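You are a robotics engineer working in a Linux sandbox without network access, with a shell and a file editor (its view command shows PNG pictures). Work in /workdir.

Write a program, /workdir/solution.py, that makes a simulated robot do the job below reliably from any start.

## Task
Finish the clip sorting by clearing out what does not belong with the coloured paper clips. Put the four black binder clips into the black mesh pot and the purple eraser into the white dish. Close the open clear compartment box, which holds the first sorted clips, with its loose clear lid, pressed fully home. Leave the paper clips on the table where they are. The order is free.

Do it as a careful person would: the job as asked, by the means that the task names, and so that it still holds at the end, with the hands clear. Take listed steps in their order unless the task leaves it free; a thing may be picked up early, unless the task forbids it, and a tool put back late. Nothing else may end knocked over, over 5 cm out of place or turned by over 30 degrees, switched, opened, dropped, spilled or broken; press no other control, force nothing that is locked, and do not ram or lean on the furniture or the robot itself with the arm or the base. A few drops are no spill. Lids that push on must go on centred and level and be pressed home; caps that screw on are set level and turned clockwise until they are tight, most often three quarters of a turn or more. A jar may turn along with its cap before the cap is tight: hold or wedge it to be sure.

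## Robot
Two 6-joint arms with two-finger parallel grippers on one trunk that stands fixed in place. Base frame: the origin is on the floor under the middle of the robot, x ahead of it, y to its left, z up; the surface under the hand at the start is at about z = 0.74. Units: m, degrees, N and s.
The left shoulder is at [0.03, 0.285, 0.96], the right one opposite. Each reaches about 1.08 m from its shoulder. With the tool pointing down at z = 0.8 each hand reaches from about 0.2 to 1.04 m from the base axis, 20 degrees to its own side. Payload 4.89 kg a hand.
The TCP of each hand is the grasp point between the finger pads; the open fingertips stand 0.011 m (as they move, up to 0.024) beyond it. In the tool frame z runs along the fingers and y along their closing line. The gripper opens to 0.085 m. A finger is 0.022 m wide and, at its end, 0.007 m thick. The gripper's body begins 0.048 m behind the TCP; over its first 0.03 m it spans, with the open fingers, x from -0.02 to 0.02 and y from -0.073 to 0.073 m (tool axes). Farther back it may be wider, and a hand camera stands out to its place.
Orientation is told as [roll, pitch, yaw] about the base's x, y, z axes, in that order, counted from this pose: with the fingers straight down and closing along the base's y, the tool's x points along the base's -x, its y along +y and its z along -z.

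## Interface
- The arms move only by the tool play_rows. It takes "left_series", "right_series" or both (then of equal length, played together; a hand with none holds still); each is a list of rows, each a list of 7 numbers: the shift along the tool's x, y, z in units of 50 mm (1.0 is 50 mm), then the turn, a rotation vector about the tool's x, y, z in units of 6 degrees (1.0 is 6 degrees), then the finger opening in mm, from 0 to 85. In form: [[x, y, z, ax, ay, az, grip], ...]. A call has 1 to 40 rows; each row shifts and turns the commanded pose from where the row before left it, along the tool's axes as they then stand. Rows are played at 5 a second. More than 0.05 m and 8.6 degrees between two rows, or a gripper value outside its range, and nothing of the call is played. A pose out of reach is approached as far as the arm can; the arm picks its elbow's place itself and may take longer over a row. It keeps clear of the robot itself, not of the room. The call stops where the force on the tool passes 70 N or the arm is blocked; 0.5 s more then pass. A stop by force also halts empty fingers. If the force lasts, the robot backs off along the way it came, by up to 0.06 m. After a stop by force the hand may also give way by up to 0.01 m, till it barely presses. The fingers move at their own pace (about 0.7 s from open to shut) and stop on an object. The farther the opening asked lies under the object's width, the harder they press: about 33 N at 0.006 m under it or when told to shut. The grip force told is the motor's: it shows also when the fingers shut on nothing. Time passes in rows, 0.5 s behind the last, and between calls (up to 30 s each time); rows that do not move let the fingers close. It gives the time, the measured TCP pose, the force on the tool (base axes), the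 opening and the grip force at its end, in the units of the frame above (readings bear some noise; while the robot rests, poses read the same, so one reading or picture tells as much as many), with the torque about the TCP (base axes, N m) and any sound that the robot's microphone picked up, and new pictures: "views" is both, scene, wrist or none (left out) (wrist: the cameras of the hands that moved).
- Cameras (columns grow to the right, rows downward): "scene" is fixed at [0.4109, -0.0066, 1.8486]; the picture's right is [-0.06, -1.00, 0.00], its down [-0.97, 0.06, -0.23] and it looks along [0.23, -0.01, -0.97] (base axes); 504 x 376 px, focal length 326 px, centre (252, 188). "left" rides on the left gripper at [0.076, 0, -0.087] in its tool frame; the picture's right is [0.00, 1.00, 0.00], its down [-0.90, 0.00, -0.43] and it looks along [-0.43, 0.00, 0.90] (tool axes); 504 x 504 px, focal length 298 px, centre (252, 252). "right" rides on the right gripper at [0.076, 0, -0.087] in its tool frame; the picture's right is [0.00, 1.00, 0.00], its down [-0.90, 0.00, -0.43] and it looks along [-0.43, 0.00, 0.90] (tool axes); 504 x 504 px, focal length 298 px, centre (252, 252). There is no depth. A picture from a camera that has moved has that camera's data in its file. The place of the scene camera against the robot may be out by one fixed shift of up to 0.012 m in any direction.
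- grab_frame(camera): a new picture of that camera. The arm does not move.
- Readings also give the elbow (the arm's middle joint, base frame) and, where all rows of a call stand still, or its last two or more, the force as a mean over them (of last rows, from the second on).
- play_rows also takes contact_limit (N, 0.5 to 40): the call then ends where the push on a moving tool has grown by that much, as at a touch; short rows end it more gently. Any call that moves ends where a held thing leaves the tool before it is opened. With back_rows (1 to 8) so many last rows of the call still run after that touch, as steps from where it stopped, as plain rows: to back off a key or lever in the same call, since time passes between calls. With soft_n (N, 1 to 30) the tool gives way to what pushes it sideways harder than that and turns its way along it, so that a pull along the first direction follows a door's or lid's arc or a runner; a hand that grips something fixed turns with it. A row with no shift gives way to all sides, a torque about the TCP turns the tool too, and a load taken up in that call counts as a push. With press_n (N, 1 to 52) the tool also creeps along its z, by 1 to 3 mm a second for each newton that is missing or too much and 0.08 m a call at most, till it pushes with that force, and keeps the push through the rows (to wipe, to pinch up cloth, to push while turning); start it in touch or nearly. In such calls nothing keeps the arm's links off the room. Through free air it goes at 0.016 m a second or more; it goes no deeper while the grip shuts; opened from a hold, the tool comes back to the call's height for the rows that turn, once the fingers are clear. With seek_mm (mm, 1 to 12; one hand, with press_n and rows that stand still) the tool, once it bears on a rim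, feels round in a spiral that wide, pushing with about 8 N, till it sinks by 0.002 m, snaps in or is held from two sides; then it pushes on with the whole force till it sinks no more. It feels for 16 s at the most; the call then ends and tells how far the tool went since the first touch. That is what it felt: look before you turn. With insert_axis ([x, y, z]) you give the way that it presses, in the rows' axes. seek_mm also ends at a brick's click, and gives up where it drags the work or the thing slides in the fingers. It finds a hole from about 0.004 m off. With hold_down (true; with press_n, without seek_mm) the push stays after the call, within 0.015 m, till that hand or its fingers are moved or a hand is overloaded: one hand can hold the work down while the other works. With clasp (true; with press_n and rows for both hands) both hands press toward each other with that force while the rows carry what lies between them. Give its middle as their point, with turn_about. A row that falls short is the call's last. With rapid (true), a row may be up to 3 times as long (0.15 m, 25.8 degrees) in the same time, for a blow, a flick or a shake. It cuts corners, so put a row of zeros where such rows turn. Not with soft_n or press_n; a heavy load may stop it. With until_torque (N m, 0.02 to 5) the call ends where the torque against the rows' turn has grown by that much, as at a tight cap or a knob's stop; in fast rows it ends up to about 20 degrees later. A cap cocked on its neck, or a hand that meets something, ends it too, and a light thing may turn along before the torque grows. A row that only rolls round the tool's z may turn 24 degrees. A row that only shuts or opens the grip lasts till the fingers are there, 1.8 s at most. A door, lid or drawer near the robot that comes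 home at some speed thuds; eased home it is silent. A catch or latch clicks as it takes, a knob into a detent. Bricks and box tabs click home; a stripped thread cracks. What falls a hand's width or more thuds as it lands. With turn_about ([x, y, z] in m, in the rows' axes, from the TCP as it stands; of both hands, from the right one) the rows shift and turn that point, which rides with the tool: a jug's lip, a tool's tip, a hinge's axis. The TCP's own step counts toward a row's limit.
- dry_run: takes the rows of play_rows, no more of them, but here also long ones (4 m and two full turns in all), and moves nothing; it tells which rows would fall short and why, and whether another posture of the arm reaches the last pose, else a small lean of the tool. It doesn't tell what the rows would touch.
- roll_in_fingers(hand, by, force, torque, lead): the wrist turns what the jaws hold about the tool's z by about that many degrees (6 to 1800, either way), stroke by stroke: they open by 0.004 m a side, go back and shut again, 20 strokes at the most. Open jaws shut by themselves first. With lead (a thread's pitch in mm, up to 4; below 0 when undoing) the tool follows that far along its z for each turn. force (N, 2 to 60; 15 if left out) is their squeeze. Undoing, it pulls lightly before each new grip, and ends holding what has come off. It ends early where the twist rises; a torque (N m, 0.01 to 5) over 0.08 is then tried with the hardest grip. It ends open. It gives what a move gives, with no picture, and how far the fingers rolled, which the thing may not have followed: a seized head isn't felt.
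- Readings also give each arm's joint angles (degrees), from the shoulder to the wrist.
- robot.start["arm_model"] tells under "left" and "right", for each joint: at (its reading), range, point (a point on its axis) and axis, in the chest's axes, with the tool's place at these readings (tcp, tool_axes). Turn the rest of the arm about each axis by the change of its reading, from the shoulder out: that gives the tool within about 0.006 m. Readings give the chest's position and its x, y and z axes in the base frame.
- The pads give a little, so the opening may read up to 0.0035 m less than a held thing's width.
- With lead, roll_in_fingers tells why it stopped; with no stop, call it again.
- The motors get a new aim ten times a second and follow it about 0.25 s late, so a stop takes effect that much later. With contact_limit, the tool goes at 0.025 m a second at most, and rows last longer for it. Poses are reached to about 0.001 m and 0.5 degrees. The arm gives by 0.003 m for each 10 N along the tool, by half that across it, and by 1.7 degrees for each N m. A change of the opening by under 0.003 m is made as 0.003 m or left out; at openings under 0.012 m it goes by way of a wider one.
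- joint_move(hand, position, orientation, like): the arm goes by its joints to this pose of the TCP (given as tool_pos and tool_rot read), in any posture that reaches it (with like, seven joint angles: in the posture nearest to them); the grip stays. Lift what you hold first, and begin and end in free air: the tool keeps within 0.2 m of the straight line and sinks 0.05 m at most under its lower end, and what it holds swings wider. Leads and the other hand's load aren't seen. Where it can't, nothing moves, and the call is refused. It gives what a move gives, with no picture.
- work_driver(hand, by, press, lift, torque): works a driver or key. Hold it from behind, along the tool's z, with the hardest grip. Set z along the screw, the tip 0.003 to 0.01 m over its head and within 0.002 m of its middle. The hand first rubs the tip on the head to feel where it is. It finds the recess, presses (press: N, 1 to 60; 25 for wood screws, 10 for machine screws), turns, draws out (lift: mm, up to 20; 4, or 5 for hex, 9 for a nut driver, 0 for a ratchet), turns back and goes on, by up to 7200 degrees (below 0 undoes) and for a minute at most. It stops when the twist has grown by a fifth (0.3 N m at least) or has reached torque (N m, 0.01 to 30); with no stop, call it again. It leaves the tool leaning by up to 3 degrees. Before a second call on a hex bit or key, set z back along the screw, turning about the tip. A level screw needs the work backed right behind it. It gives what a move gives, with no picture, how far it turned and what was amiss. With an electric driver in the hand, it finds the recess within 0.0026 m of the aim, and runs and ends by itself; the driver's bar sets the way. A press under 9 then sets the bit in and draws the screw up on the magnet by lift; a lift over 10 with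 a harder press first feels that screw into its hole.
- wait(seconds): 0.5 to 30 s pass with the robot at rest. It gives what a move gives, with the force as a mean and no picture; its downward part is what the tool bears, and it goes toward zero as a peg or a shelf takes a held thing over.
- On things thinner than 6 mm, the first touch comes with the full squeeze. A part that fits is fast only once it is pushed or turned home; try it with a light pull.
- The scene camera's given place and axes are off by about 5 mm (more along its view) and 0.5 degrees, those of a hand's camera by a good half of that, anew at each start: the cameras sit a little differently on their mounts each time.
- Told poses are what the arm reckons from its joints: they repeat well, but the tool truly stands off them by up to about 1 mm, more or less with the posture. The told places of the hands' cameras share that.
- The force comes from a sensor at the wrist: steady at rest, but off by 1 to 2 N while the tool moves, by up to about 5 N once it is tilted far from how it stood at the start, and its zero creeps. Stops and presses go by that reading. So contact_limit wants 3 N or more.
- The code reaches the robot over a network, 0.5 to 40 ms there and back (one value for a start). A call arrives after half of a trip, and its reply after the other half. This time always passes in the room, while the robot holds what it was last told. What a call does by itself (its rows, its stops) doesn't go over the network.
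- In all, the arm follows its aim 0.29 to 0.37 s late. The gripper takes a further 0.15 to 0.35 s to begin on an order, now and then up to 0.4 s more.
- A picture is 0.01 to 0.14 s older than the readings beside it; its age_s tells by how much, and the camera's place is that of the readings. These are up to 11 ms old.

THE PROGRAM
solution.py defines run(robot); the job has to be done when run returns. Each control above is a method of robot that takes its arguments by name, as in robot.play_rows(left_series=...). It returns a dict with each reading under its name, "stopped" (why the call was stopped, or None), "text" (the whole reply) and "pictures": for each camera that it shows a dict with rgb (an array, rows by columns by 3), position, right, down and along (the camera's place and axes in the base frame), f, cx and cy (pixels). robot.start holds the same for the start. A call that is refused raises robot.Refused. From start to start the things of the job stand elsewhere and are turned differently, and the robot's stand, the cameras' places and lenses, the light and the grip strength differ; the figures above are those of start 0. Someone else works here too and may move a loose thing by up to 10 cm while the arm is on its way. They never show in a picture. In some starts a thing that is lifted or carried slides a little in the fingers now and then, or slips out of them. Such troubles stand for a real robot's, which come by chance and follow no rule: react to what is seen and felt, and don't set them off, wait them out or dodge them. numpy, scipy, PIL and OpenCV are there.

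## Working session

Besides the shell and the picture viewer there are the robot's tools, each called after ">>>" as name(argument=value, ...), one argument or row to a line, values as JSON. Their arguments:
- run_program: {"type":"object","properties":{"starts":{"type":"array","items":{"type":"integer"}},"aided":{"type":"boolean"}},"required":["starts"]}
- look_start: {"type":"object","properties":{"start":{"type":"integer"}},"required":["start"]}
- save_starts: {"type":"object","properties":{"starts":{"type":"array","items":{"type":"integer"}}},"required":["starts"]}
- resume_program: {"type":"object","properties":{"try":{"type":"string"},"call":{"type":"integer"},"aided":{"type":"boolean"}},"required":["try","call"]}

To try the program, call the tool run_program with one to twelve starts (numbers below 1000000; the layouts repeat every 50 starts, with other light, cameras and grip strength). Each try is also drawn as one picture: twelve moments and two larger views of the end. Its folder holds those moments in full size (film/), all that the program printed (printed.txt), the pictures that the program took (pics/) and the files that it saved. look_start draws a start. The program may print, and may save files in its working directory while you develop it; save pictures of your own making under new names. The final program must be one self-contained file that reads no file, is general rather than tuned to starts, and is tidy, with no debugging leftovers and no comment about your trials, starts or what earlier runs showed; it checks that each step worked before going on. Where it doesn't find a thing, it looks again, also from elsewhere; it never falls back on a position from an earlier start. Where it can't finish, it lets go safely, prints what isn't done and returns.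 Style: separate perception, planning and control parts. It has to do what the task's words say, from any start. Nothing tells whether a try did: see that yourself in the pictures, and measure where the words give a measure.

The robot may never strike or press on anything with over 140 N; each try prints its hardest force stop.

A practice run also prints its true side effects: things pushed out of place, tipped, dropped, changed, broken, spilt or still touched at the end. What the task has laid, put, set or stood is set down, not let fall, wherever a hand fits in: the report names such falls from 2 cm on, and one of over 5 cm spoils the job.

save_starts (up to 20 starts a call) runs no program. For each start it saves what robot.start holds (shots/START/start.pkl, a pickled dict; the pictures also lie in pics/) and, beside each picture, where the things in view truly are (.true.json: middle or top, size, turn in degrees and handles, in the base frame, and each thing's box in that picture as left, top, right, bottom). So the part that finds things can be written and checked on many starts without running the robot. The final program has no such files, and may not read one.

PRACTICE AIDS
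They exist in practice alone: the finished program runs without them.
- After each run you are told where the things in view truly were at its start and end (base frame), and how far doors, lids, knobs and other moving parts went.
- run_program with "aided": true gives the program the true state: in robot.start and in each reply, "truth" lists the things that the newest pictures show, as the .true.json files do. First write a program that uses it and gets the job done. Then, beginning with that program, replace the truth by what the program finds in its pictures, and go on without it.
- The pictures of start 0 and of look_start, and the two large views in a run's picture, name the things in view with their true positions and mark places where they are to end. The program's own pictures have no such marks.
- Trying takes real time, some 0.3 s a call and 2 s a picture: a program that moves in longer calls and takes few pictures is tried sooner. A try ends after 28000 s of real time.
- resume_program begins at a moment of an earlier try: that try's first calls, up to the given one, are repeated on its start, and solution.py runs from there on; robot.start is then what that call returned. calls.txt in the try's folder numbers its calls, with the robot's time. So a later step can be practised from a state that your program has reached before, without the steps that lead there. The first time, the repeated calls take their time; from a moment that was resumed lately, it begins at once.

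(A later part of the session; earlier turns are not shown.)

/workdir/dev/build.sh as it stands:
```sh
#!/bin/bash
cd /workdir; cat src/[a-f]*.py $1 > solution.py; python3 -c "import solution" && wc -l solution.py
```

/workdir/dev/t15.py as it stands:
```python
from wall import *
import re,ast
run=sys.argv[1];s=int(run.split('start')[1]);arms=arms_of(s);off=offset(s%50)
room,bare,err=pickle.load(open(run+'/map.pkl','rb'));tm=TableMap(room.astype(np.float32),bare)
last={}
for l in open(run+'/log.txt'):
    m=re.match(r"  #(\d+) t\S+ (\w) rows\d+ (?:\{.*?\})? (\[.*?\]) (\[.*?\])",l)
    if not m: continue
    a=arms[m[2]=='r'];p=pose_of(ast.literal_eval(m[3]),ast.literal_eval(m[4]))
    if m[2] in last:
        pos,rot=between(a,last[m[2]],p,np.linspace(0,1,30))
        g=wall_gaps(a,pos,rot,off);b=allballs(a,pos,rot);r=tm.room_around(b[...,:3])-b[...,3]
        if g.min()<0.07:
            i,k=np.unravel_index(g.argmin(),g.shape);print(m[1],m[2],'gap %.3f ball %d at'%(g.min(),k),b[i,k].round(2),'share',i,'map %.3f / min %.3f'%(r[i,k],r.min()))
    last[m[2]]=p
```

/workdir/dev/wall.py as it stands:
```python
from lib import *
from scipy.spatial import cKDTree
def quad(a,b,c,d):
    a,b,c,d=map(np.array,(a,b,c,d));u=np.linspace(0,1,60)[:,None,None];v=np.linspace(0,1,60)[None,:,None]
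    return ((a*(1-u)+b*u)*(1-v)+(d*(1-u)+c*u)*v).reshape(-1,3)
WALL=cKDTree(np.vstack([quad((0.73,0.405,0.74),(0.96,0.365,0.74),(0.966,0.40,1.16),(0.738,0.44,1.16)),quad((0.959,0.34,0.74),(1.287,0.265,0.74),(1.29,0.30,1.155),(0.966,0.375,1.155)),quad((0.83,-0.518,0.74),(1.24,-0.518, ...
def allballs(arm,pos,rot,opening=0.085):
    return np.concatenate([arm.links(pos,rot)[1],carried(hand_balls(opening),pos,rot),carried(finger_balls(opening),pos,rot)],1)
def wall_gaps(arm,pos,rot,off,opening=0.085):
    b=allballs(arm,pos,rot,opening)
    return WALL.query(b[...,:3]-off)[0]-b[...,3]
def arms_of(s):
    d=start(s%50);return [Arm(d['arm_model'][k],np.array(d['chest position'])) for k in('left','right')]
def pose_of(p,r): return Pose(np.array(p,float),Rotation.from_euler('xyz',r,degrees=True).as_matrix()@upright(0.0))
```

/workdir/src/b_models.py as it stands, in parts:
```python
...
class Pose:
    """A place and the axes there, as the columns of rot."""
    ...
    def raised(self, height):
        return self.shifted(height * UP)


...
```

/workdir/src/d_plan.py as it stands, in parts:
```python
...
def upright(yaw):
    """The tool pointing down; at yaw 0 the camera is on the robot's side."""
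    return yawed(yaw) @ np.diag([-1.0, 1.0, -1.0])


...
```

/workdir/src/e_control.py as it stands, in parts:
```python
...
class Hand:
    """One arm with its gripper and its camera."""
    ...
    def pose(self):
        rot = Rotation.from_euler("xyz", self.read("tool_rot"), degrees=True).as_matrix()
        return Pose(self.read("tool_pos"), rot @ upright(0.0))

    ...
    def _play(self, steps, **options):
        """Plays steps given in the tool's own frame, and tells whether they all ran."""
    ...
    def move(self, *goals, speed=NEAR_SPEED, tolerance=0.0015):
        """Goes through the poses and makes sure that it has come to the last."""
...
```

>>> run_program(
  starts=[51,52,54,55,56,57,58,59],
  aided=true,
)

```text
start 51: the program ran to its end; ended at 499 s after 222 calls; force stops 0; side effects: none; picture: runs/011_start51/film.png
truly, at the start (base frame, m): compartment box middle [0.49, 0.103, 0.75], turned -90.0 degrees; binder clip middle [0.89, -0.09, 0.748], turned -90.0 degrees; pen pot middle [0.64, -0.151, 0.789], turned -93.0 degrees; binder clip middle [0.742, -0.05, 0.748], turned -157.0 degrees; binder clip middle [0.791, 0.225, 0.748], turned -111.0 degrees; binder clip middle [0.662, -0.005, 0.748], turned 123.0 degrees; eraser middle [0.722, 0.258, 0.746], turned 79.0 degrees; weighing dish middle [0.902, -0.257, 0.752], turned 8.0 degrees; tare key middle [0.718, -0.325, 0.757], slid to -0.0 (shut 0.0, open 0.002); power key middle [0.718, -0.245, 0.757], slid to -0.0 (shut 0.0, open 0.002); counting scale middle [0.76, -0.285, 0.751], turned -90.0 degrees; paper clip middle [0.503, 0.13, 0.743], turned -90.0 degrees; paper clip middle [0.477, 0.131, 0.743], turned -90.0 degrees; paper clip middle [0.477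, 0.069, 0.743], turned -90.0 degrees
truly, at the end (base frame, m): compartment box middle [0.492, 0.102, 0.75], turned -89.0 degrees; binder clip middle [0.634, -0.153, 0.766], turned -67.0 degrees; pen pot middle [0.641, -0.151, 0.789], turned -94.0 degrees; binder clip middle [0.645, -0.151, 0.752], turned -159.0 degrees; binder clip middle [0.643, -0.16, 0.772], turned -149.0 degrees; binder clip middle [0.641, -0.165, 0.755], turned 106.0 degrees; eraser middle [0.903, -0.257, 0.762], turned 46.0 degrees; weighing dish middle [0.903, -0.257, 0.752], turned 7.0 degrees
truly, parts that move: tare key slides from 0 (shut) to 2 (open) mm: -0 at the start, -0 to -0 on the way, -0 at the end; power key slides from 0 (shut) to 2 (open) mm: -0 at the start, -0 to -0 on the way, -0 at the end; blue-edged board turns from 4 (shut) to -50 (open) degrees: 0 at the start, 0 to 0 on the way, 0 at the end
Looking again, since the binder clip slipped from the fingers.
The job is done.

start 52: the program ran to its end; ended at 519 s after 221 calls; force stops 0; side effects: none; picture: runs/011_start52/film.png
truly, at the start (base frame, m): compartment box middle [0.54, 0.153, 0.75], turned -90.0 degrees; binder clip middle [0.954, -0.061, 0.748], turned -88.0 degrees; pen pot middle [0.608, -0.289, 0.789], turned -137.0 degrees; binder clip middle [0.864, 0.002, 0.748], turned -118.0 degrees; binder clip middle [0.897, 0.265, 0.748], turned 143.0 degrees; binder clip middle [0.643, 0.077, 0.748], turned -134.0 degrees; eraser middle [0.992, 0.286, 0.746], turned 32.0 degrees; weighing dish middle [1.099, -0.218, 0.752], turned -102.0 degrees; power key middle [0.768, -0.195, 0.757], slid to -0.0 (shut 0.0, open 0.002); box lid middle [0.59, -0.01, 0.743],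 turned -90.0 degrees; tare key middle [0.768, -0.275, 0.757], slid to -0.0 (shut 0.0, open 0.002); paper clip middle [0.527, 0.18, 0.743], turned -90.0 degrees; counting scale middle [0.81, -0.235, 0.751], turned -90.0 degrees; paper clip middle [0.527, 0.119, 0.743], turned -90.0 degrees; paper clip middle [0.553, 0.119, 0.743], turned -90.0 degrees
truly, at the end (base frame, m): compartment box middle [0.541, 0.153, 0.75], turned -90.0 degrees; binder clip middle [0.617, -0.295, 0.763], turned -109.0 degrees; pen pot middle [0.608, -0.288, 0.789], turned -136.0 degrees; binder clip middle [0.601, -0.29, 0.759], turned -78.0 degrees; binder clip middle [0.622, -0.296, 0.769], turned -168.0 degrees; binder clip middle [0.609, -0.293, 0.752], turned -168.0 degrees; eraser middle [1.1, -0.218, 0.761], turned -90.0 degrees; weighing dish middle [1.099, -0.218, 0.752], turned -102.0 degrees
truly, parts that move: power key slides from 0 (shut) to 2 (open) mm: -0 at the start, -0 to -0 on the way, -0 at the end; tare key slides from 0 (shut) to 2 (open) mm: -0 at the start, -0 to -0 on the way, -0 at the end; blue-edged board turns from 4 (shut) to -50 (open) degrees: 0 at the start, 0 to 0 on the way, 0 at the end; wide cable flap turns from 0 (shut) to 100 (open) degrees: -0 at the start, -0 to -0 on the way, -0 at the end
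Looking again, since the binder clip slipped from the fingers.
The job is done.

start 54: the program ran to its end; ended at 390 s after 166 calls; force stops 0; side effects: none; picture: runs/011_start54/film.png
truly, at the start (base frame, m): compartment box middle [0.54, 0.103, 0.75], turned -90.0 degrees; binder clip middle [0.942, -0.17, 0.748], turned 172.0 degrees; pen pot middle [0.575, -0.204, 0.789], turned 106.0 degrees; binder clip middle [0.826, -0.016, 0.748], turned 78.0 degrees; binder clip middle [0.922, 0.145, 0.748], turned -91.0 degrees; binder clip middle [0.669, 0.011, 0.748], turned -47.0 degrees; eraser middle [0.807, 0.122, 0.746], turned 78.0 degrees; weighing dish middle [1.029, -0.299, 0.752], turned -157.0 degrees; tare key middle [0.768, -0.325, 0.757], slid to -0.0 (shut 0.0, open 0.002); paper clip middle [0.527, 0.13, 0.743], turned -90.0 degrees; power key middle [0.768, -0.245, 0.757], slid to -0.0 (shut 0.0, open 0.002); paper clip middle [0.553, 0.13, 0.743], turned -90.0 degrees; paper clip middle [0.527, 0.069, 0.743], turned -90.0 degrees; counting scale middle [0.81, -0.285, 0.751], turned -90.0 degrees; paper clip middle [0.553, 0.069, 0.743], turned -90.0 degrees; pick-up magnet middle [0.8, -0.51, 0.77], turned -90.0 degrees
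truly, at the end (base frame, m): compartment box middle [0.541, 0.102, 0.75], turned -90.0 degrees; binder clip middle [0.578, -0.199, 0.762], turned 141.0 degrees; pen pot middle [0.574, -0.205, 0.789], turned 108.0 degrees; binder clip middle [0.582, -0.201, 0.756], turned 35.0 degrees; binder clip middle [0.576, -0.206, 0.769], turned -110.0 degrees; binder clip middle [0.569, -0.207, 0.752], turned -69.0 degrees; eraser middle [1.031, -0.299, 0.761], turned -28.0 degrees; weighing dish middle [1.03, -0.299, 0.752], turned -157.0 degrees
truly, parts that move: tare key slides from 0 (shut) to 2 (open) mm: -0 at the start, -0 to -0 on the way, -0 at the end; power key slides from 0 (shut) to 2 (open) mm: -0 at the start, -0 to -0 on the way, -0 at the end
The job is done.

start 55: the program ran to its end; ended at 564 s after 251 calls; force stops 0; side effects: none; picture: runs/011_start55/film.png
truly, at the start (base frame, m): compartment box middle [0.49, 0.053, 0.75], turned -90.0 degrees; binder clip middle [0.907, -0.124, 0.748], turned -42.0 degrees; pen pot middle [0.494, -0.271, 0.789], turned 116.0 degrees; binder clip middle [0.806, -0.081, 0.748], turned 123.0 degrees; binder clip middle [0.85, 0.18, 0.748], turned -149.0 degrees; binder clip middle [0.613, -0.03, 0.748], turned 21.0 degrees; eraser middle [0.724, -0.094, 0.746], turned -2.0 degrees; weighing dish middle [1.042, -0.246, 0.752], turned 127.0 degrees; tare key middle [0.718, -0.375, 0.757], slid to -0.0 (shut 0.0, open 0.002); power key middle [0.718, -0.295, 0.757], slid to -0.0 (shut 0.0, open 0.002); counting scale middle [0.76, -0.335, 0.751], turned -90.0 degrees; paper clip middle [0.503, 0.08, 0.743], turned -90.0 degrees; paper clip middle [0.477, 0.081, 0.743], turned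 -90.0 degrees; pick-up magnet middle [0.75, -0.56, 0.77], turned -90.0 degrees; paper clip middle [0.503, 0.019, 0.743], turned -90.0 degrees; paper clip middle [0.477, 0.019, 0.743], turned -90.0 degrees
truly, at the end (base frame, m): compartment box middle [0.495, 0.051, 0.75], turned -90.0 degrees; binder clip middle [0.494, -0.258, 0.768], turned -59.0 degrees; pen pot middle [0.496, -0.27, 0.789], turned 115.0 degrees; binder clip middle [0.495, -0.261, 0.758], turned 96.0 degrees; binder clip middle [0.5, -0.267, 0.778], turned -170.0 degrees; binder clip middle [0.495, -0.263, 0.752], turned 1.0 degrees; eraser middle [1.043, -0.247, 0.761], turned -2.0 degrees; weighing dish middle [1.043, -0.246, 0.752], turned 127.0 degrees
truly, parts that move: tare key slides from 0 (shut) to 2 (open) mm: -0 at the start, -0 to -0 on the way, -0 at the end; power key slides from 0 (shut) to 2 (open) mm: -0 at the start, -0 to -0 on the way, -0 at the end; blue-edged board turns from 4 (shut) to -50 (open) degrees: 0 at the start, 0 to 1.6 on the way, 1.6 at the end; wide cable flap turns from 0 (shut) to 100 (open) degrees: -0 at the start, -0 to -0 on the way, -0 at the end; narrow cable flap turns from 0 (shut) to 100 (open) degrees: -0 at the start, -0 to -0 on the way, -0 at the end
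Looking again, since the lid does not snap on.
The job is done.

start 56: the program ran to its end; ended at 417 s after 193 calls; force stops 0; side effects: none; picture: runs/011_start56/film.png
truly, at the start (base frame, m): compartment box middle [0.34, 0.053, 0.75], turned -90.0 degrees; binder clip middle [0.727, -0.156, 0.748], turned 111.0 degrees; pen pot middle [0.58, -0.18, 0.789], turned 142.0 degrees; binder clip middle [0.65, -0.06, 0.748], turned -60.0 degrees; binder clip middle [0.655, 0.152, 0.748], turned 122.0 degrees; binder clip middle [0.556, -0.018, 0.748], turned 36.0 degrees; eraser middle [0.791, 0.188, 0.746], turned -38.0 degrees; weighing dish middle [0.92, -0.192, 0.752], turned -108.0 degrees; tare key middle [0.568, -0.375, 0.757], slid to -0.0 (shut 0.0, open 0.002); counting scale middle [0.61, -0.335, 0.751], turned -90.0 degrees; power key middle [0.568, -0.295, 0.757], slid to -0.0 (shut 0.0, open 0.002); short cardboard screen middle [0.888, -0.546, 0.935], turned -90.0 degrees; pick-up magnet middle [0.6, -0.56, 0.77], turned -90.0 degrees; computer mouse middle [0.8, -0.498, 0.763], turned -82.0 degrees; paper clip middle [0.353, 0.081, 0.743], turned -90.0 degrees; paper clip middle [0.753, -0.083, 0.741], turned 1.0 degrees
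truly, at the end (base frame, m): compartment box middle [0.341, 0.051, 0.75], turned -90.0 degrees; binder clip middle [0.586, -0.177, 0.764], turned 114.0 degrees; pen pot middle [0.581, -0.181, 0.789], turned 142.0 degrees; binder clip middle [0.586, -0.18, 0.752], turned -68.0 degrees; binder clip middle [0.575, -0.183, 0.774], turned 98.0 degrees; binder clip middle [0.584, -0.186, 0.754], turned -163.0 degrees; eraser middle [0.917, -0.193, 0.761], turned -59.0 degrees; weighing dish middle [0.92, -0.191, 0.752], turned -107.0 degrees
truly, parts that move: tare key slides from 0 (shut) to 2 (open) mm: -0 at the start, -0 to -0 on the way, -0 at the end; power key slides from 0 (shut) to 2 (open) mm: -0 at the start, -0 to -0 on the way, -0 at the end; blue-edged board turns from 4 (shut) to -50 (open) degrees: 0 at the start, 0 to 0 on the way, 0 at the end; wide cable flap turns from 0 (shut) to 100 (open) degrees: -0 at the start, -0 to -0 on the way, -0 at the end; narrow cable flap turns from 0 (shut) to 100 (open) degrees: -0 at the start, -0 to -0 on the way, -0 at the end
The job is done.

start 57: the program ran to its end; ended at 608 s after 272 calls; force stops 0; side effects: none; picture: runs/011_start57/film.png
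truly, at the start (base frame, m): compartment box middle [0.44, 0.103, 0.75], turned -90.0 degrees; binder clip middle [0.826, -0.116, 0.748], turned 76.0 degrees; pen pot middle [0.532, -0.344, 0.789], turned -12.0 degrees; binder clip middle [0.75, -0.01, 0.748], turned -60.0 degrees; binder clip middle [0.778, 0.22, 0.748], turned 6.0 degrees; binder clip middle [0.668, 0.019, 0.748], turned 86.0 degrees; eraser middle [0.928, 0.18, 0.746], turned 155.0 degrees; weighing dish middle [0.954, -0.203, 0.752], turned -134.0 degrees; paper clip middle [0.453, 0.131, 0.743], turned -90.0 degrees; paper clip middle [0.427, 0.131, 0.743], turned -90.0 degrees; power key middle [0.668, -0.245, 0.757], slid to -0.0 (shut 0.0, open 0.002); tare key middle [0.668, -0.325, 0.757], slid to -0.0 (shut 0.0, open 0.002); paper clip middle [0.453, 0.069, 0.743], turned -90.0 degrees; paper clip middle [0.427, 0.069, 0.743], turned -90.0 degrees; box lid middle [0.49, -0.06, 0.743], turned -90.0 degrees; counting scale middle [0.71, -0.285, 0.751], turned -90.0 degrees
truly, at the end (base frame, m): compartment box middle [0.442, 0.098, 0.75], turned -89.0 degrees; pen pot middle [0.534, -0.344, 0.789], turned -10.0 degrees; binder clip middle [0.533, -0.346, 0.76], turned -71.0 degrees; binder clip middle [0.527, -0.342, 0.779], turned -134.0 degrees; binder clip middle [0.526, -0.339, 0.768], turned 53.0 degrees; eraser middle [0.953, -0.202, 0.762], turned 149.0 degrees; weighing dish middle [0.953, -0.202, 0.752], turned -134.0 degrees
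truly, parts that move: power key slides from 0 (shut) to 2 (open) mm: -0 at the start, -0 to -0 on the way, -0 at the end; tare key slides from 0 (shut) to 2 (open) mm: -0 at the start, -0 to -0 on the way, -0 at the end; blue-edged board turns from 4 (shut) to -50 (open) degrees: 0 at the start, 0 to 0 on the way, 0 at the end; wide cable flap turns from 0 (shut) to 100 (open) degrees: -0 at the start, -0 to -0 on the way, -0 at the end; narrow cable flap turns from 0 (shut) to 100 (open) degrees: -0 at the start, -0 to -0 on the way, -0 at the end
Looking again, since the lid does not snap on.
The job is done.

start 58: the program ran to its end; ended at 1192 s after 492 calls; force stops 0; side effects: none; picture: runs/011_start58/film.png
truly, at the start (base frame, m): compartment box middle [0.49, 0.103, 0.75], turned -90.0 degrees; binder clip middle [0.85, -0.122, 0.748], turned 92.0 degrees; pen pot middle [0.55, -0.31, 0.789], turned 148.0 degrees; binder clip middle [0.751, -0.039, 0.748], turned 28.0 degrees; binder clip middle [0.792, 0.221, 0.748], turned 93.0 degrees; binder clip middle [0.644, -0.011, 0.748], turned 175.0 degrees; eraser middle [0.899, 0.25, 0.746], turned -102.0 degrees; weighing dish middle [1.05, -0.299, 0.752], turned -52.0 degrees; power key middle [0.718, -0.245, 0.757], slid to -0.0 (shut 0.0, open 0.002); tare key middle [0.718, -0.325, 0.757], slid to -0.0 (shut 0.0, open 0.002); counting scale middle [0.76, -0.285, 0.751], turned -90.0 degrees; paper clip middle [0.503, 0.13, 0.743], turned -90.0 degrees; paper clip middle [0.477, 0.131, 0.743], turned -90.0 degrees; paper clip middle [0.503, 0.069, 0.743], turned -90.0 degrees; paper clip middle [0.477, 0.069, 0.743], turned -90.0 degrees; box lid middle [0.54, -0.06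, 0.743], turned -90.0 degrees
truly, at the end (base frame, m): compartment box middle [0.491, 0.102, 0.75], turned -90.0 degrees; binder clip middle [0.543, -0.307, 0.76], turned -127.0 degrees; pen pot middle [0.55, -0.311, 0.789], turned 149.0 degrees; binder clip middle [0.546, -0.317, 0.758], turned 34.0 degrees; binder clip middle [0.55, -0.256, 0.749], turned 100.0 degrees; binder clip middle [0.548, -0.31, 0.752], turned 144.0 degrees; eraser middle [1.053, -0.301, 0.761], turned 150.0 degrees; weighing dish middle [1.052, -0.301, 0.752], turned -53.0 degrees
truly, parts that move: power key slides from 0 (shut) to 2 (open) mm: -0 at the start, -0 to -0 on the way, -0 at the end; tare key slides from 0 (shut) to 2 (open) mm: -0 at the start, -0 to -0 on the way, -0 at the end; blue-edged board turns from 4 (shut) to -50 (open) degrees: 0 at the start, 0 to 0 on the way, 0 at the end; wide cable flap turns from 0 (shut) to 100 (open) degrees: -0 at the start, -0 to -0 on the way, -0 at the end
Looking again, since the binder clip slipped from the fingers.
Looking again, since the binder clip slipped from the fingers.
Looking again, since the binder clip cannot be reached.
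Looking again, since the binder clip cannot be reached.
Looking again, since the binder clip cannot be reached.
Looking again, since the binder clip cannot be reached.
Looking again, since the eraser slipped from the fingers.
Not done: binder clips not known to be in the pot: 1.

start 59: the program ran to its end; ended at 437 s after 194 calls; force stops 0; side effects: none; picture: runs/011_start59/film.png
truly, at the start (base frame, m): compartment box middle [0.54, 0.153, 0.75], turned -90.0 degrees; binder clip middle [0.957, -0.03, 0.748], turned -69.0 degrees; pen pot middle [0.557, -0.179, 0.789], turned -143.0 degrees; binder clip middle [0.801, 0.028, 0.748], turned -66.0 degrees; binder clip middle [0.901, 0.238, 0.748], turned 167.0 degrees; binder clip middle [0.752, 0.099, 0.748], turned 44.0 degrees; eraser middle [0.81, 0.313, 0.746], turned 175.0 degrees; weighing dish middle [1.068, -0.168, 0.752], turned -74.0 degrees; power key middle [0.768, -0.195, 0.757], slid to -0.0 (shut 0.0, open 0.002); tare key middle [0.768, -0.275, 0.757], slid to -0.0 (shut 0.0, open 0.002); box lid middle [0.59, -0.01, 0.743], turned -90.0 degrees; counting scale middle [0.81, -0.235, 0.751], turned -90.0 degrees; paper clip middle [0.553, 0.18, 0.743], turned -90.0 degrees; paper clip middle [0.527, 0.18, 0.743], turned -90.0 degrees; inner white lead middle [0.908, 0.477, 0.743]; outer white lead middle [0.918, 0.455, 0.743]
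truly, at the end (base frame, m): compartment box middle [0.542, 0.151, 0.75], turned -90.0 degrees; binder clip middle [0.557, -0.164, 0.766], turned -47.0 degrees; pen pot middle [0.558, -0.176, 0.789], turned -139.0 degrees; binder clip middle [0.564, -0.174, 0.752], turned -69.0 degrees; binder clip middle [0.556, -0.17, 0.778], turned 139.0 degrees; binder clip middle [0.565, -0.165, 0.759], turned 45.0 degrees; eraser middle [1.071, -0.169, 0.761], turned -165.0 degrees; weighing dish middle [1.068, -0.168, 0.752], turned -74.0 degrees
truly, parts that move: power key slides from 0 (shut) to 2 (open) mm: -0 at the start, -0 to -0 on the way, -0 at the end; tare key slides from 0 (shut) to 2 (open) mm: -0 at the start, -0 to -0 on the way, -0 at the end; blue-edged board turns from 4 (shut) to -50 (open) degrees: 0 at the start, 0 to 0 on the way, 0 at the end
Looking again, since the eraser is not seen in the dish.
The job is done.
```

```bash
cd /workdir; cat > dev/lidlog.sh <<'E'
#!/bin/bash
# lid part of a log
awk '/plan_transfer lid/{on=1} /plan_transfer binder|SETBACK/{if(on)print; on=0} on' $1/log.txt | grep -v "plan_path\|pic \|truth pen\|truth bind\|truth weig\|truth eras" | sed 's/stopped in row.*/STOP/; s/(left hand)//; s/{.contact_limit.: 4.0}/feel/' | cut -c1-150
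E
chmod +x dev/lidlog.sh; dev/lidlog.sh runs/011_start55 | head -75; python3 dev/t15.py runs/011_start55 | awk '$4<0.03' | cut -c1-120 | head
```

```text
plan_transfer lid 0.79 [0.5386, -0.1093, 0.74] [90.0, 0.0, 0.0] -> side 1.0 w0.059 c0.0/0.0 axis[ 0.  0. -1.] relay None 0.0s
  #35 t95.3 r rows11  [0.3395, -0.4194, 1.2008] [-0.1, 0.3, -0.2] w0.0853 F[0.0, 1.0, -0.2] M[-0.15, -0.01, 0.0]  
  #36 t104.2 l rows40  [0.5402, -0.108, 0.8052] [0.4, 0.1, 90.0] w0.0853 F[0.4, -0.4, 0.4] M[0.07, 0.1, 0.0]  
      truth box lid [0.54, -0.11, 0.743] -90.0 0
find_again lid 0.94 [0.5403, -0.1098, 0.74] [90.0, 0.0, 0.0] moved [ 1.7 -0.5  0. ] 0.0s
  #38 t105.5 l rows3  [0.5408, -0.1099, 0.7864] [-0.2, 0.1, 90.3] w0.0751 F[-0.1, -0.2, 0.7] M[0.07, 0.0, 0.0]  
  #39 t109.7 l rows18 feel [0.5409, -0.1103, 0.7545] [-0.1, 0.1, 89.8] w0.0755 F[0.3, -0.6, 1.4] M[0.1, 0.11, 0.01] STOP
  #40 t110.5 l rows1  [0.5411, -0.1103, 0.7596] [-0.2, 0.1, 89.8] w0.0751 F[0.7, -0.4, -0.5] M[0.08, 0.12, -0.01]  
  #41 t112.6 l rows2  [0.5411, -0.1103, 0.7597] [-0.1, 0.1, 89.8] w0.0588 F[0.5, -0.3, -0.3] M[0.07, 0.09, -0.02]  
  #42 t114.4 l rows6  [0.5408, -0.1104, 0.8053] [0.2, -0.1, 89.8] w0.0588 F[0.9, -0.7, -0.7] M[0.1, 0.15, 0.0]  
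      truth box lid [0.541, -0.11, 0.788] -90.0 0
find_in_hand lid 0.85 [0.5416, -0.1101, 0.7852] [89.9, -0.1, 0.4] slid [ 0.2 -1.7  0.5] [-0.   0.1  0.1] 0.0s
  #44 t117.5 l rows11  [0.488, 0.0498, 0.8045] [-0.3, -0.4, 90.0] w0.0588 F[0.3, -1.0, 0.0] M[0.16, 0.04, 0.0]  
      truth compartment box [0.49, 0.053, 0.75] -90.0 0
      truth box lid [0.489, 0.05, 0.788] -90.0 1
find_in_hand lid 0.87 [0.489, 0.0503, 0.7845] [90.0, -1.4, -0.1] slid [-0.  -0.  -0.1] [ 0.  -1.   0.2] 0.0s
find_again box 0.94 [0.4903, 0.0501, 0.74] [89.9, 0.0, 0.0] moved [ 1.1 -0.1  0. ] 0.0s
  #46 t118.7 l rows2  [0.4892, 0.0506, 0.7894] [-0.4, 1.3, 90.0] w0.0588 F[0.1, -0.6, -0.2] M[0.08, 0.03, 0.01]  
  #47 t119.6 l rows1  [0.4895, 0.0491, 0.7891] [-0.1, 1.0, 90.0] w0.0588 F[0.3, -0.3, 0.0] M[0.05, 0.06, 0.02]  
  #48 t120.4 l rows1  [0.4893, 0.0504, 0.7892] [-0.1, 1.0, 90.0] w0.0588 F[0.7, -0.7, 0.1] M[0.1, 0.15, 0.01]  
  #49 t122.7 l rows12 feel [0.4894, 0.0504, 0.781] [-0.3, 0.8, 89.7] w0.0588 F[0.4, -1.0, 2.2] M[0.15, 0.04, -0.01] STOP
  #50 t124.6 l rows6 {'press_n': 22} [0.4903, 0.0498, 0.7775] [-0.4, 1.1, 89.8] w0.0588 F[-3.3, 1.7, 19.3] M[0.08, 0.1, 0.0]  
  #51 t126.0 l rows4  [0.4894, 0.0508, 0.7968] [-0.4, 1.1, 89.8] w0.0588 F[0.3, -0.5, -0.5] M[0.1, 0.06, -0.03]  
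  #52 t127.1 l rows2  [0.4906, 0.0486, 0.8062] [-0.4, 1.1, 89.8] w0.0588 F[0.0, -0.6, -0.5] M[0.1, 0.03, -0.02]  
  #53 t128.1 l rows1  [0.4896, 0.0504, 0.8041] [0.0, 0.8, 89.8] w0.0588 F[0.5, -0.8, -0.1] M[0.13, 0.09, -0.03]  
      truth compartment box [0.491, 0.053, 0.75] -90.0 0
      truth box lid [0.49, 0.051, 0.79] -90.0 4
find_in_hand lid 0.83 [0.4909, 0.0513, 0.7864] [89.9, 1.3, 0.2] slid [-0.8 -0.5 -2.3] [-0.   1.5 -0.2] 0.1s
find_again box 0.90 [0.4917, 0.0496, 0.74] [89.7, 0.0, 0.0] moved [ 1.4 -0.5  0. ] 0.0s
  #55 t129.5 l rows3  [0.4901, 0.0482, 0.7868] [-0.3, -0.4, 89.8] w0.0588 F[0.3, -0.3, 0.3] M[0.06, 0.08, -0.02]  
  #56 t131.7 l rows12 feel [0.4905, 0.0482, 0.7803] [-0.3, -0.4, 89.8] w0.0588 F[0.3, -0.1, -0.2] M[0.01, 0.07, 0.01] STOP
  #57 t133.5 l rows6 {'press_n': 26} [0.4912, 0.0484, 0.7694] [-0.4, -0.5, 89.3] w0.0585 F[-1.1, 0.1, 16.7] M[0.07, 0.08, 0.01]  
  #58 t134.9 l rows4  [0.4898, 0.0487, 0.7907] [-0.4, -0.5, 89.3] w0.0585 F[0.5, -0.2, -0.6] M[0.02, 0.09, -0.01]  
  #59 t135.8 l rows1  [0.4912, 0.0486, 0.7977] [-0.4, -0.5, 89.3] w0.0585 F[0.2, -0.5, -0.7] M[0.09, 0.02, -0.01]  
  #60 t136.8 l rows1  [0.4906, 0.0478, 0.8023] [0.0, -0.8, 89.9] w0.0585 F[0.5, 0.0, -0.2] M[0.01, 0.11, -0.01]  
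      truth compartment box [0.491, 0.052, 0.75] -91.0 0
      truth box lid [0.491, 0.048, 0.794] -90.0 3
find_in_hand lid 0.58 [0.4917, 0.0568, 0.789] [89.4, 1.1, 0.2] slid [-7.6  0.2 -4.3] [-0.   1.3  0.6] 0.1s
find_again box 0.95 [0.4917, 0.0493, 0.74] [89.3, 0.0, 0.0] moved [ 0.  -0.4  0. ] 0.0s
  #62 t138.2 l rows3  [0.4907, 0.04, 0.7826] [-0.6, -1.7, 89.9] w0.0585 F[0.4, 0.1, 0.6] M[-0.01, 0.09, 0.0]  
  #63 t139.1 l rows1  [0.4906, 0.0403, 0.7818] [-0.2, -2.0, 89.4] w0.0585 F[0.5, -0.5, 0.2] M[0.08, 0.1, 0.0]  
  #64 t141.9 l rows12 feel [0.4909, 0.0402, 0.7702] [-0.2, -2.0, 89.9] w0.0585 F[0.6, -0.2, 1.5] M[0.01, 0.09, 0.01] STOP
  #65 t143.8 l rows6 {'press_n': 30} [0.4916, 0.0394, 0.7605] [-0.3, -1.8, 89.8] w0.0585 F[0.5, -0.6, 19.8] M[0.02, 0.06, 0.0]  
  #66 t145.2 l rows4  [0.4904, 0.0403, 0.7807] [0.1, -2.0, 89.8] w0.0585 F[0.6, -0.4, -0.5] M[0.08, 0.11, 0.01]  
  #67 t146.1 l rows1  [0.4918, 0.0391, 0.7877] [-0.3, -1.7, 89.8] w0.0585 F[0.5, -0.3, -0.6] M[0.06, 0.08, 0.0]  
  #68 t148.3 l rows7  [0.4909, 0.0407, 0.7982] [-0.3, -1.7, 89.8] w0.0585 F[0.2, -0.6, 0.1] M[0.09, 0.04, 0.01]  
      truth compartment box [0.491, 0.052, 0.75] -90.0 0
      truth box lid [0.491, 0.041, 0.799] -90.0 3
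find_in_hand lid 0.36 [0.4887, 0.0449, 0.7848] [89.4, 0.4, -0.1] slid [5.  3.4 0.1] [-0.   0.2 -0.1] 0.1s
find_again box 0.96 [0.4913, 0.0497, 0.74] [89.6, 0.0, 0.0] moved [-0.4  0.4  0. ] 0.0s
  #70 t149.7 l rows3  [0.4932, 0.0452, 0.7828] [-0.1, -2.5, 89.8] w0.0585 F[0.4, -0.2, 0.5] M[0.03, 0.06, 0.01]  
  #71 t150.6 l rows1  [0.4937, 0.046, 0.7827] [-0.2, -1.7, 90.3] w0.0585 F[0.4, -0.5, 0.2] M[0.09, 0.07, 0.01]  
  #72 t151.4 l rows1  [0.4932, 0.0452, 0.7818] [-0.1, -2.5, 89.8] w0.0585 F[0.6, -0.1, 0.6] M[0.02, 0.12, 0.0]  
  #73 t153.1 l rows11 feel [0.4932, 0.0451, 0.7804] [0.1, -2.4, 89.7] w0.0585 F[0.6, -0.1, 1.6] M[0.01, 0.1, 0.03] STOP
  #74 t155.0 l rows6 {'press_n': 34} [0.4938, 0.0456, 0.7625] [0.1, -2.0, 89.8] w0.0585 F[0.9, -0.3, -0.2] M[0.09, 0.14, 0.03]  
  #75 t156.4 l rows4  [0.4936, 0.0458, 0.7914] [-0.4, -2.1, 89.9] w0.0585 F[0.6, -0.8, -0.4] M[0.13, 0.12, -0.01]  
SETBACK the lid does not snap on
plan_transfer lid 0.81 [0.5956, 0.0787, 0.74] [0.2, 0.0, 0.0] -> side 1.0 w0.059 c0.0/3.1 axis[ 0.  0. -1.] relay None 0.0s
  #116 t263.4 r rows13  [0.3399, -0.4206, 1.1986] [0.2, 0.0, 0.2] w0.0853 F[-0.4, 0.4, -0.1] M[-0.06, -0.04, 0.0]  
  #117 t272.3 l rows40  [0.5867, 0.0918, 0.8179] [-0.1, 0.1, -174.6] w0.0853 F[0.1, 0.2, 0.2] M[0.0, 0.03, 0.02]  
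  #118 t274.0 l rows5  [0.5957, 0.0798, 0.8045] [-0.3, -0.1, -179.8] w0.0853 F[0.4, -0.6, 0.8] M[0.08, 0.08, -0.02]  
      truth compartment box [0.494, 0.051, 0.75] -90.0 0
      truth box lid [0.597, 0.078, 0.743] -180.0 0
find_again lid 0.88 [0.5965, 0.0779, 0.74] [-0.0, 0.0, 0.0] moved [ 1.  -0.8  0. ] 0.0s
  #120 t275.3 l rows3  [0.5961, 0.0784, 0.7867] [0.0, 0.3, 179.7] w0.0751 F[0.3, -0.2, 0.0] M[0.01, 0.06, 0.0]  
  #121 t276.1 l rows1  [0.5968, 0.0779, 0.7865] [0.4, 0.0, -179.8] w0.0751 F[0.5, -0.2, -0.1] M[0.04, 0.1, 0.03]  
  #122 t280.0 l rows18 feel [0.5967, 0.0775, 0.7546] [-0.1, -0.1, -179.8] w0.0751 F[0.2, 0.0, 1.2] M[0.04, 0.03, 0.02] STOP
  #123 t280.9 l rows1  [0.5965, 0.0775, 0.7604] [-0.1, -0.1, -179.8] w0.0751 F[0.9, -0.5, -0.2] M[0.07, 0.15, -0.02]  
  #124 t283.0 l rows2  [0.5965, 0.0775, 0.7604] [-0.1, -0.1, -179.8] w0.0588 F[0.5, -0.1, -0.3] M[0.0, 0.1, -0.02]  
  #125 t284.8 l rows6  [0.5966, 0.0775, 0.8054] [-0.1, -0.1, -179.8] w0.0588 F[0.4, -0.5, -0.4] M[0.07, 0.07, -0.03]  
      truth compartment box [0.494, 0.051, 0.75] -90.0 0
      truth box lid [0.597, 0.078, 0.788] -180.0 0
find_in_hand lid 0.84 [0.5968, 0.078, 0.7852] [0.2, -0.5, 0.0] slid [ 0.1 -0.1 -0.2] [ 0.   0.5 -0.2] 0.1s
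  #127 t290.8 l rows25  [0.4935, 0.0496, 0.8048] [-0.3, -0.6, -90.5] w0.0588 F[0.7, 0.2, 0.2] M[0.01, 0.12, 0.0]  
      truth compartment box [0.494, 0.051, 0.75] -90.0 0
185 l gap -0.025 ball 3 at [0.72 0.36 1.08 0.05] share 27 map 0.108 / min 0.077
187 l gap -0.022 ball 3 at [0.76 0.35 1.04 0.05] share 29 map 0.076 / min 0.076
188 l gap -0.022 ball 3 at [0.76 0.35 1.04 0.05] share 0 map 0.076 / min 0.076
189 l gap -0.025 ball 3 at [0.76 0.35 1.01 0.05] share 29 map 0.077 / min 0.077
190 l gap -0.025 ball 3 at [0.76 0.35 1.01 0.05] share 0 map 0.077 / min 0.077
191 l gap -0.025 ball 3 at [0.76 0.35 1.01 0.05] share 0 map 0.077 / min 0.077
193 l gap -0.021 ball 3 at [0.76 0.35 1.05 0.05] share 0 map 0.077 / min 0.077
```

```bash
cd /workdir; cat > dev/x_servo.py <<'E'

def run(robot):
    h=Hand(robot,'left');out=open('log.txt','w')
    def L(tag):
        r=h.reading;print(tag,(np.array(r['left_tool_pos'])*1000-[490,50,800]).round(1),r['left_tool_rot'],r['left_joint angles'],file=out,flush=True)
    g=Pose(np.array([0.49,0.05,0.80]),upright(np.pi/2))
    h.move(g.raised(0.25),g,speed=0.2,tolerance=0.01);L('start')
    def step(d,n=1,**o):
        R=h.pose.rot;h._play([Pose(R.T@np.array(d)/1000/n,np.eye(3))]*n,**o);L(f'{d} n{n} {o}')
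    for d in [(0,0,0)]*2+[(0,0.2,0)]*6+[(0,-0.2,0)]*8+[(0.2,0,0)]*5+[(-0.2,0,0)]*7: step(d)
    for d in [(0,0.5,0),(0,-0.5,0),(0,1,0),(0,-1,0),(0,0.5,0),(0,0.5,0),(0,-0.5,0),(0,-0.5,0)]: step(d,4)
    for d in [(0,0,-3)]*3+[(0,0.5,-3),(0,-0.5,-3),(0.5,0,-3),(-0.5,0,-3)]: step(d,4,contact_limit=4)
    for d in [(0,0,6),(0,0,-6),(0,0,6),(0,0,-6)]: step(d,4)
E
dev/build.sh dev/x_servo.py
```

```text
1482 solution.py
```

>>> run_program(
  starts=[55],
  aided=true,
)

```text
start 55: the program ran to its end; ended at 58 s after 48 calls; force stops 0; side effects: none; picture: runs/012_start55/film.png
truly, at the start (base frame, m): compartment box middle [0.49, 0.053, 0.75], turned -90.0 degrees; binder clip middle [0.907, -0.124, 0.748], turned -42.0 degrees; pen pot middle [0.494, -0.271, 0.789], turned 116.0 degrees; binder clip middle [0.806, -0.081, 0.748], turned 123.0 degrees; binder clip middle [0.85, 0.18, 0.748], turned -149.0 degrees; binder clip middle [0.613, -0.03, 0.748], turned 21.0 degrees; eraser middle [0.724, -0.094, 0.746], turned -2.0 degrees; weighing dish middle [1.042, -0.246, 0.752], turned 127.0 degrees; tare key middle [0.718, -0.375, 0.757], slid to -0.0 (shut 0.0, open 0.002); power key middle [0.718, -0.295, 0.757], slid to -0.0 (shut 0.0, open 0.002); counting scale middle [0.76, -0.335, 0.751], turned -90.0 degrees; paper clip middle [0.503, 0.08, 0.743], turned -90.0 degrees; paper clip middle [0.477, 0.081, 0.743], turned -90.0 degrees; pick-up magnet middle [0.75, -0.56, 0.77], turned -90.0 degrees; paper clip middle [0.503, 0.019, 0.743], turned -90.0 degrees; paper clip middle [0.477, 0.019, 0.743], turned -90.0 degrees
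truly, at the end (base frame, m): compartment box middle [0.49, 0.053, 0.75], turned -90.0 degrees; binder clip middle [0.907, -0.124, 0.748], turned -42.0 degrees; pen pot middle [0.494, -0.271, 0.789], turned 116.0 degrees; binder clip middle [0.806, -0.081, 0.748], turned 123.0 degrees; binder clip middle [0.85, 0.18, 0.748], turned -149.0 degrees; binder clip middle [0.613, -0.03, 0.748], turned 21.0 degrees; eraser middle [0.724, -0.094, 0.746], turned -2.0 degrees; weighing dish middle [1.042, -0.246, 0.752], turned 127.0 degrees; paper clip middle [0.477, 0.019, 0.743], turned -90.0 degrees; paper clip middle [0.503, 0.019, 0.743], turned -90.0 degrees; paper clip middle [0.477, 0.081, 0.743], turned -90.0 degrees; paper clip middle [0.503, 0.08, 0.743], turned -90.0 degrees; box lid middle [0.54, -0.11, 0.743], turned -90.0 degrees; tare key middle [0.718, -0.375, 0.757], slid to -0.0 (shut 0.0, open 0.002); power key middle [0.718, -0.295, 0.757], slid to -0.0 (shut 0.0, open 0.002); counting scale middle [0.76, -0.335, 0.751], turned -90.0 degrees
truly, parts that move: tare key slides from 0 (shut) to 2 (open) mm: -0 at the start, -0 to -0 on the way, -0 at the end; power key slides from 0 (shut) to 2 (open) mm: -0 at the start, -0 to -0 on the way, -0 at the end
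```

```bash
cd /workdir; cat runs/012_start55/log.txt | sed 's/  */ /g'
```

```text
start [-0.2 -0.1 -0.4] [-0.1, -0.2, 89.8] [27.2, 27.2, 0.0, 111.8, 139.1, 90.2, 116.9]
(0, 0, 0) n1 {} [-0.2 -0.1 -0.2] [-0.1, -0.1, 89.8] [27.2, 27.2, 0.0, 111.8, 139.1, 90.2, 116.9]
(0, 0, 0) n1 {} [-0.2 -0.1 -0.2] [-0.1, -0.1, 89.8] [27.2, 27.2, 0.0, 111.8, 139.1, 90.2, 116.9]
(0, 0.2, 0) n1 {} [-0.2 -0.1 -0.2] [-0.1, -0.1, 89.8] [27.2, 27.2, 0.0, 111.8, 139.1, 90.2, 116.9]
(0, 0.2, 0) n1 {} [-0.2 -0.1 -0.2] [-0.1, -0.1, 89.8] [27.2, 27.2, 0.0, 111.8, 139.1, 90.2, 116.9]
(0, 0.2, 0) n1 {} [ 0.4 0.5 -0.4] [-0.1, -0.1, 89.8] [27.1, 27.2, 0.0, 111.9, 139.1, 90.2, 116.8]
(0, 0.2, 0) n1 {} [ 0.4 0.5 -0.3] [-0.1, -0.1, 89.8] [27.1, 27.2, 0.0, 111.9, 139.1, 90.2, 116.8]
(0, 0.2, 0) n1 {} [-0.4 1.1 0. ] [-0.1, -0.1, 89.8] [27.0, 27.1, 0.0, 112.0, 139.2, 90.2, 116.8]
(0, 0.2, 0) n1 {} [-0.4 1. 0. ] [-0.1, -0.1, 89.8] [27.0, 27.1, 0.0, 112.0, 139.2, 90.2, 116.8]
(0, -0.2, 0) n1 {} [-0.4 1. 0. ] [-0.1, -0.1, 89.8] [27.0, 27.1, 0.0, 112.0, 139.2, 90.2, 116.8]
(0, -0.2, 0) n1 {} [-0.4 1. 0. ] [-0.1, -0.1, 89.8] [27.0, 27.1, 0.0, 112.0, 139.2, 90.2, 116.8]
(0, -0.2, 0) n1 {} [-0.4 1. 0. ] [-0.1, -0.1, 89.8] [27.0, 27.1, 0.0, 112.0, 139.2, 90.2, 116.8]
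(0, -0.2, 0) n1 {} [ 0.3 0.4 -0.1] [-0.1, -0.2, 89.8] [27.1, 27.2, 0.0, 111.9, 139.1, 90.2, 116.8]
(0, -0.2, 0) n1 {} [-0.2 -0.2 -0.2] [-0.1, -0.2, 89.8] [27.2, 27.2, 0.0, 111.9, 139.1, 90.2, 116.9]
(0, -0.2, 0) n1 {} [-0.1 -0.2 -0.2] [-0.1, -0.1, 89.8] [27.2, 27.2, 0.0, 111.9, 139.1, 90.2, 116.9]
(0, -0.2, 0) n1 {} [-0.1 -0.2 -0.2] [-0.1, -0.1, 89.8] [27.2, 27.2, 0.0, 111.9, 139.1, 90.2, 116.9]
(0, -0.2, 0) n1 {} [-0.1 -0.2 -0.2] [-0.1, -0.1, 89.8] [27.2, 27.2, 0.0, 111.9, 139.1, 90.2, 116.9]
(0.2, 0, 0) n1 {} [-0.1 -0.2 -0.2] [-0.1, -0.1, 89.8] [27.2, 27.2, 0.0, 111.9, 139.1, 90.2, 116.9]
(0.2, 0, 0) n1 {} [-0.1 -0.2 -0.2] [-0.1, -0.1, 89.8] [27.2, 27.2, 0.0, 111.9, 139.1, 90.2, 116.9]
(0.2, 0, 0) n1 {} [ 0.5 -0.9 -0.3] [-0.1, -0.2, 89.8] [27.2, 27.3, 0.0, 111.7, 139.0, 90.2, 116.9]
(0.2, 0, 0) n1 {} [ 0.5 -0.9 -0.3] [-0.1, -0.1, 89.8] [27.2, 27.3, 0.0, 111.7, 139.0, 90.2, 116.9]
(0.2, 0, 0) n1 {} [ 0.5 -0.9 -0.3] [-0.1, -0.1, 89.8] [27.2, 27.3, 0.0, 111.7, 139.0, 90.2, 116.9]
(-0.2, 0, 0) n1 {} [ 0.5 -0.9 -0.3] [-0.1, -0.1, 89.8] [27.2, 27.3, 0.0, 111.7, 139.0, 90.2, 116.9]
(-0.2, 0, 0) n1 {} [ 0.5 -0.9 -0.3] [-0.1, -0.1, 89.8] [27.2, 27.3, 0.0, 111.7, 139.0, 90.2, 116.9]
(-0.2, 0, 0) n1 {} [ 0.5 -0.9 -0.3] [-0.1, -0.1, 89.8] [27.2, 27.3, 0.0, 111.7, 139.0, 90.2, 116.9]
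(-0.2, 0, 0) n1 {} [-0.2 -0.2 0. ] [-0.1, -0.1, 89.8] [27.2, 27.2, 0.0, 111.9, 139.1, 90.2, 116.9]
(-0.2, 0, 0) n1 {} [-0.3 -0.2 -0.1] [-0.1, -0.1, 89.8] [27.2, 27.2, 0.0, 111.9, 139.1, 90.2, 116.9]
(-0.2, 0, 0) n1 {} [-0.3 -0.2 -0.1] [-0.1, -0.1, 89.8] [27.2, 27.2, 0.0, 111.9, 139.1, 90.2, 116.9]
(-0.2, 0, 0) n1 {} [-0.3 -0.2 -0.1] [-0.1, -0.1, 89.8] [27.2, 27.2, 0.0, 111.9, 139.1, 90.2, 116.9]
(0, 0.5, 0) n4 {} [-0.3 -0.2 -0.1] [-0.1, -0.1, 89.8] [27.2, 27.2, 0.0, 111.9, 139.1, 90.2, 116.9]
(0, -0.5, 0) n4 {} [-0.3 -0.2 -0.1] [-0.1, -0.1, 89.8] [27.2, 27.2, 0.0, 111.9, 139.1, 90.2, 116.9]
(0, 1, 0) n4 {} [-0.9 0.2 -0.3] [-0.1, -0.1, 89.8] [27.1, 27.1, 0.0, 112.0, 139.2, 90.2, 116.9]
(0, -1, 0) n4 {} [-0.3 -0.1 -0.2] [-0.1, -0.1, 89.8] [27.2, 27.2, 0.0, 111.9, 139.1, 90.2, 116.9]
(0, 0.5, 0) n4 {} [-0.3 -0.1 -0.2] [-0.1, -0.1, 89.8] [27.2, 27.2, 0.0, 111.9, 139.1, 90.2, 116.9]
(0, 0.5, 0) n4 {} [-1. 0.5 -0.2] [-0.1, -0.1, 89.8] [27.1, 27.1, 0.0, 112.0, 139.2, 90.2, 116.9]
(0, -0.5, 0) n4 {} [-0.3 -0.2 0. ] [-0.1, -0.2, 89.8] [27.2, 27.2, 0.0, 111.8, 139.1, 90.2, 116.9]
(0, -0.5, 0) n4 {} [-0.3 -0.2 0.1] [-0.1, -0.1, 89.8] [27.2, 27.2, 0.0, 111.9, 139.1, 90.2, 116.9]
(0, 0, -3) n4 {'contact_limit': 4} [-0.3 -0.2 -3.1] [-0.1, -0.1, 89.8] [27.2, 27.6, 0.0, 111.9, 139.5, 90.2, 116.9]
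(0, 0, -3) n4 {'contact_limit': 4} [-0.2 -0.2 -6.2] [-0.1, -0.1, 89.8] [27.2, 27.9, 0.0, 112.0, 139.9, 90.2, 116.9]
(0, 0, -3) n4 {'contact_limit': 4} [-0.1 -0.2 -8.2] [-0.1, -0.1, 89.8] [27.2, 28.1, 0.0, 112.1, 140.2, 90.2, 116.9]
(0, 0.5, -3) n4 {'contact_limit': 4} [ 0. -0.3 -11.5] [-0.1, -0.2, 89.8] [27.2, 28.5, 0.0, 112.1, 140.6, 90.2, 116.9]
(0, -0.5, -3) n4 {'contact_limit': 4} [ -0.7 0.1 -14.5] [-0.1, -0.1, 89.8] [27.2, 28.8, 0.0, 112.3, 141.1, 90.2, 116.9]
(0.5, 0, -3) n4 {'contact_limit': 4} [ -0.5 -0.2 -17.6] [-0.1, -0.1, 89.8] [27.2, 29.2, 0.0, 112.4, 141.6, 90.2, 116.9]
(-0.5, 0, -3) n4 {'contact_limit': 4} [ -0.6 0.2 -20.9] [-0.1, -0.1, 89.8] [27.2, 29.5, 0.0, 112.4, 142.0, 90.2, 116.9]
(0, 0, 6) n4 {} [ -0.5 -0.1 -15. ] [-0.1, -0.1, 89.8] [27.2, 28.8, 0.0, 112.3, 141.2, 90.2, 116.9]
(0, 0, -6) n4 {} [ -0.4 -0.2 -20.7] [-0.1, -0.2, 89.8] [27.2, 29.5, 0.0, 112.4, 142.0, 90.2, 116.9]
(0, 0, 6) n4 {} [ -0.6 -0.1 -14.6] [-0.1, -0.1, 89.8] [27.2, 28.8, 0.0, 112.3, 141.1, 90.2, 116.9]
(0, 0, -6) n4 {} [ -0.6 -0.4 -20.3] [-0.1, -0.1, 89.8] [27.2, 29.5, 0.0, 112.4, 141.9, 90.2, 116.9]
```

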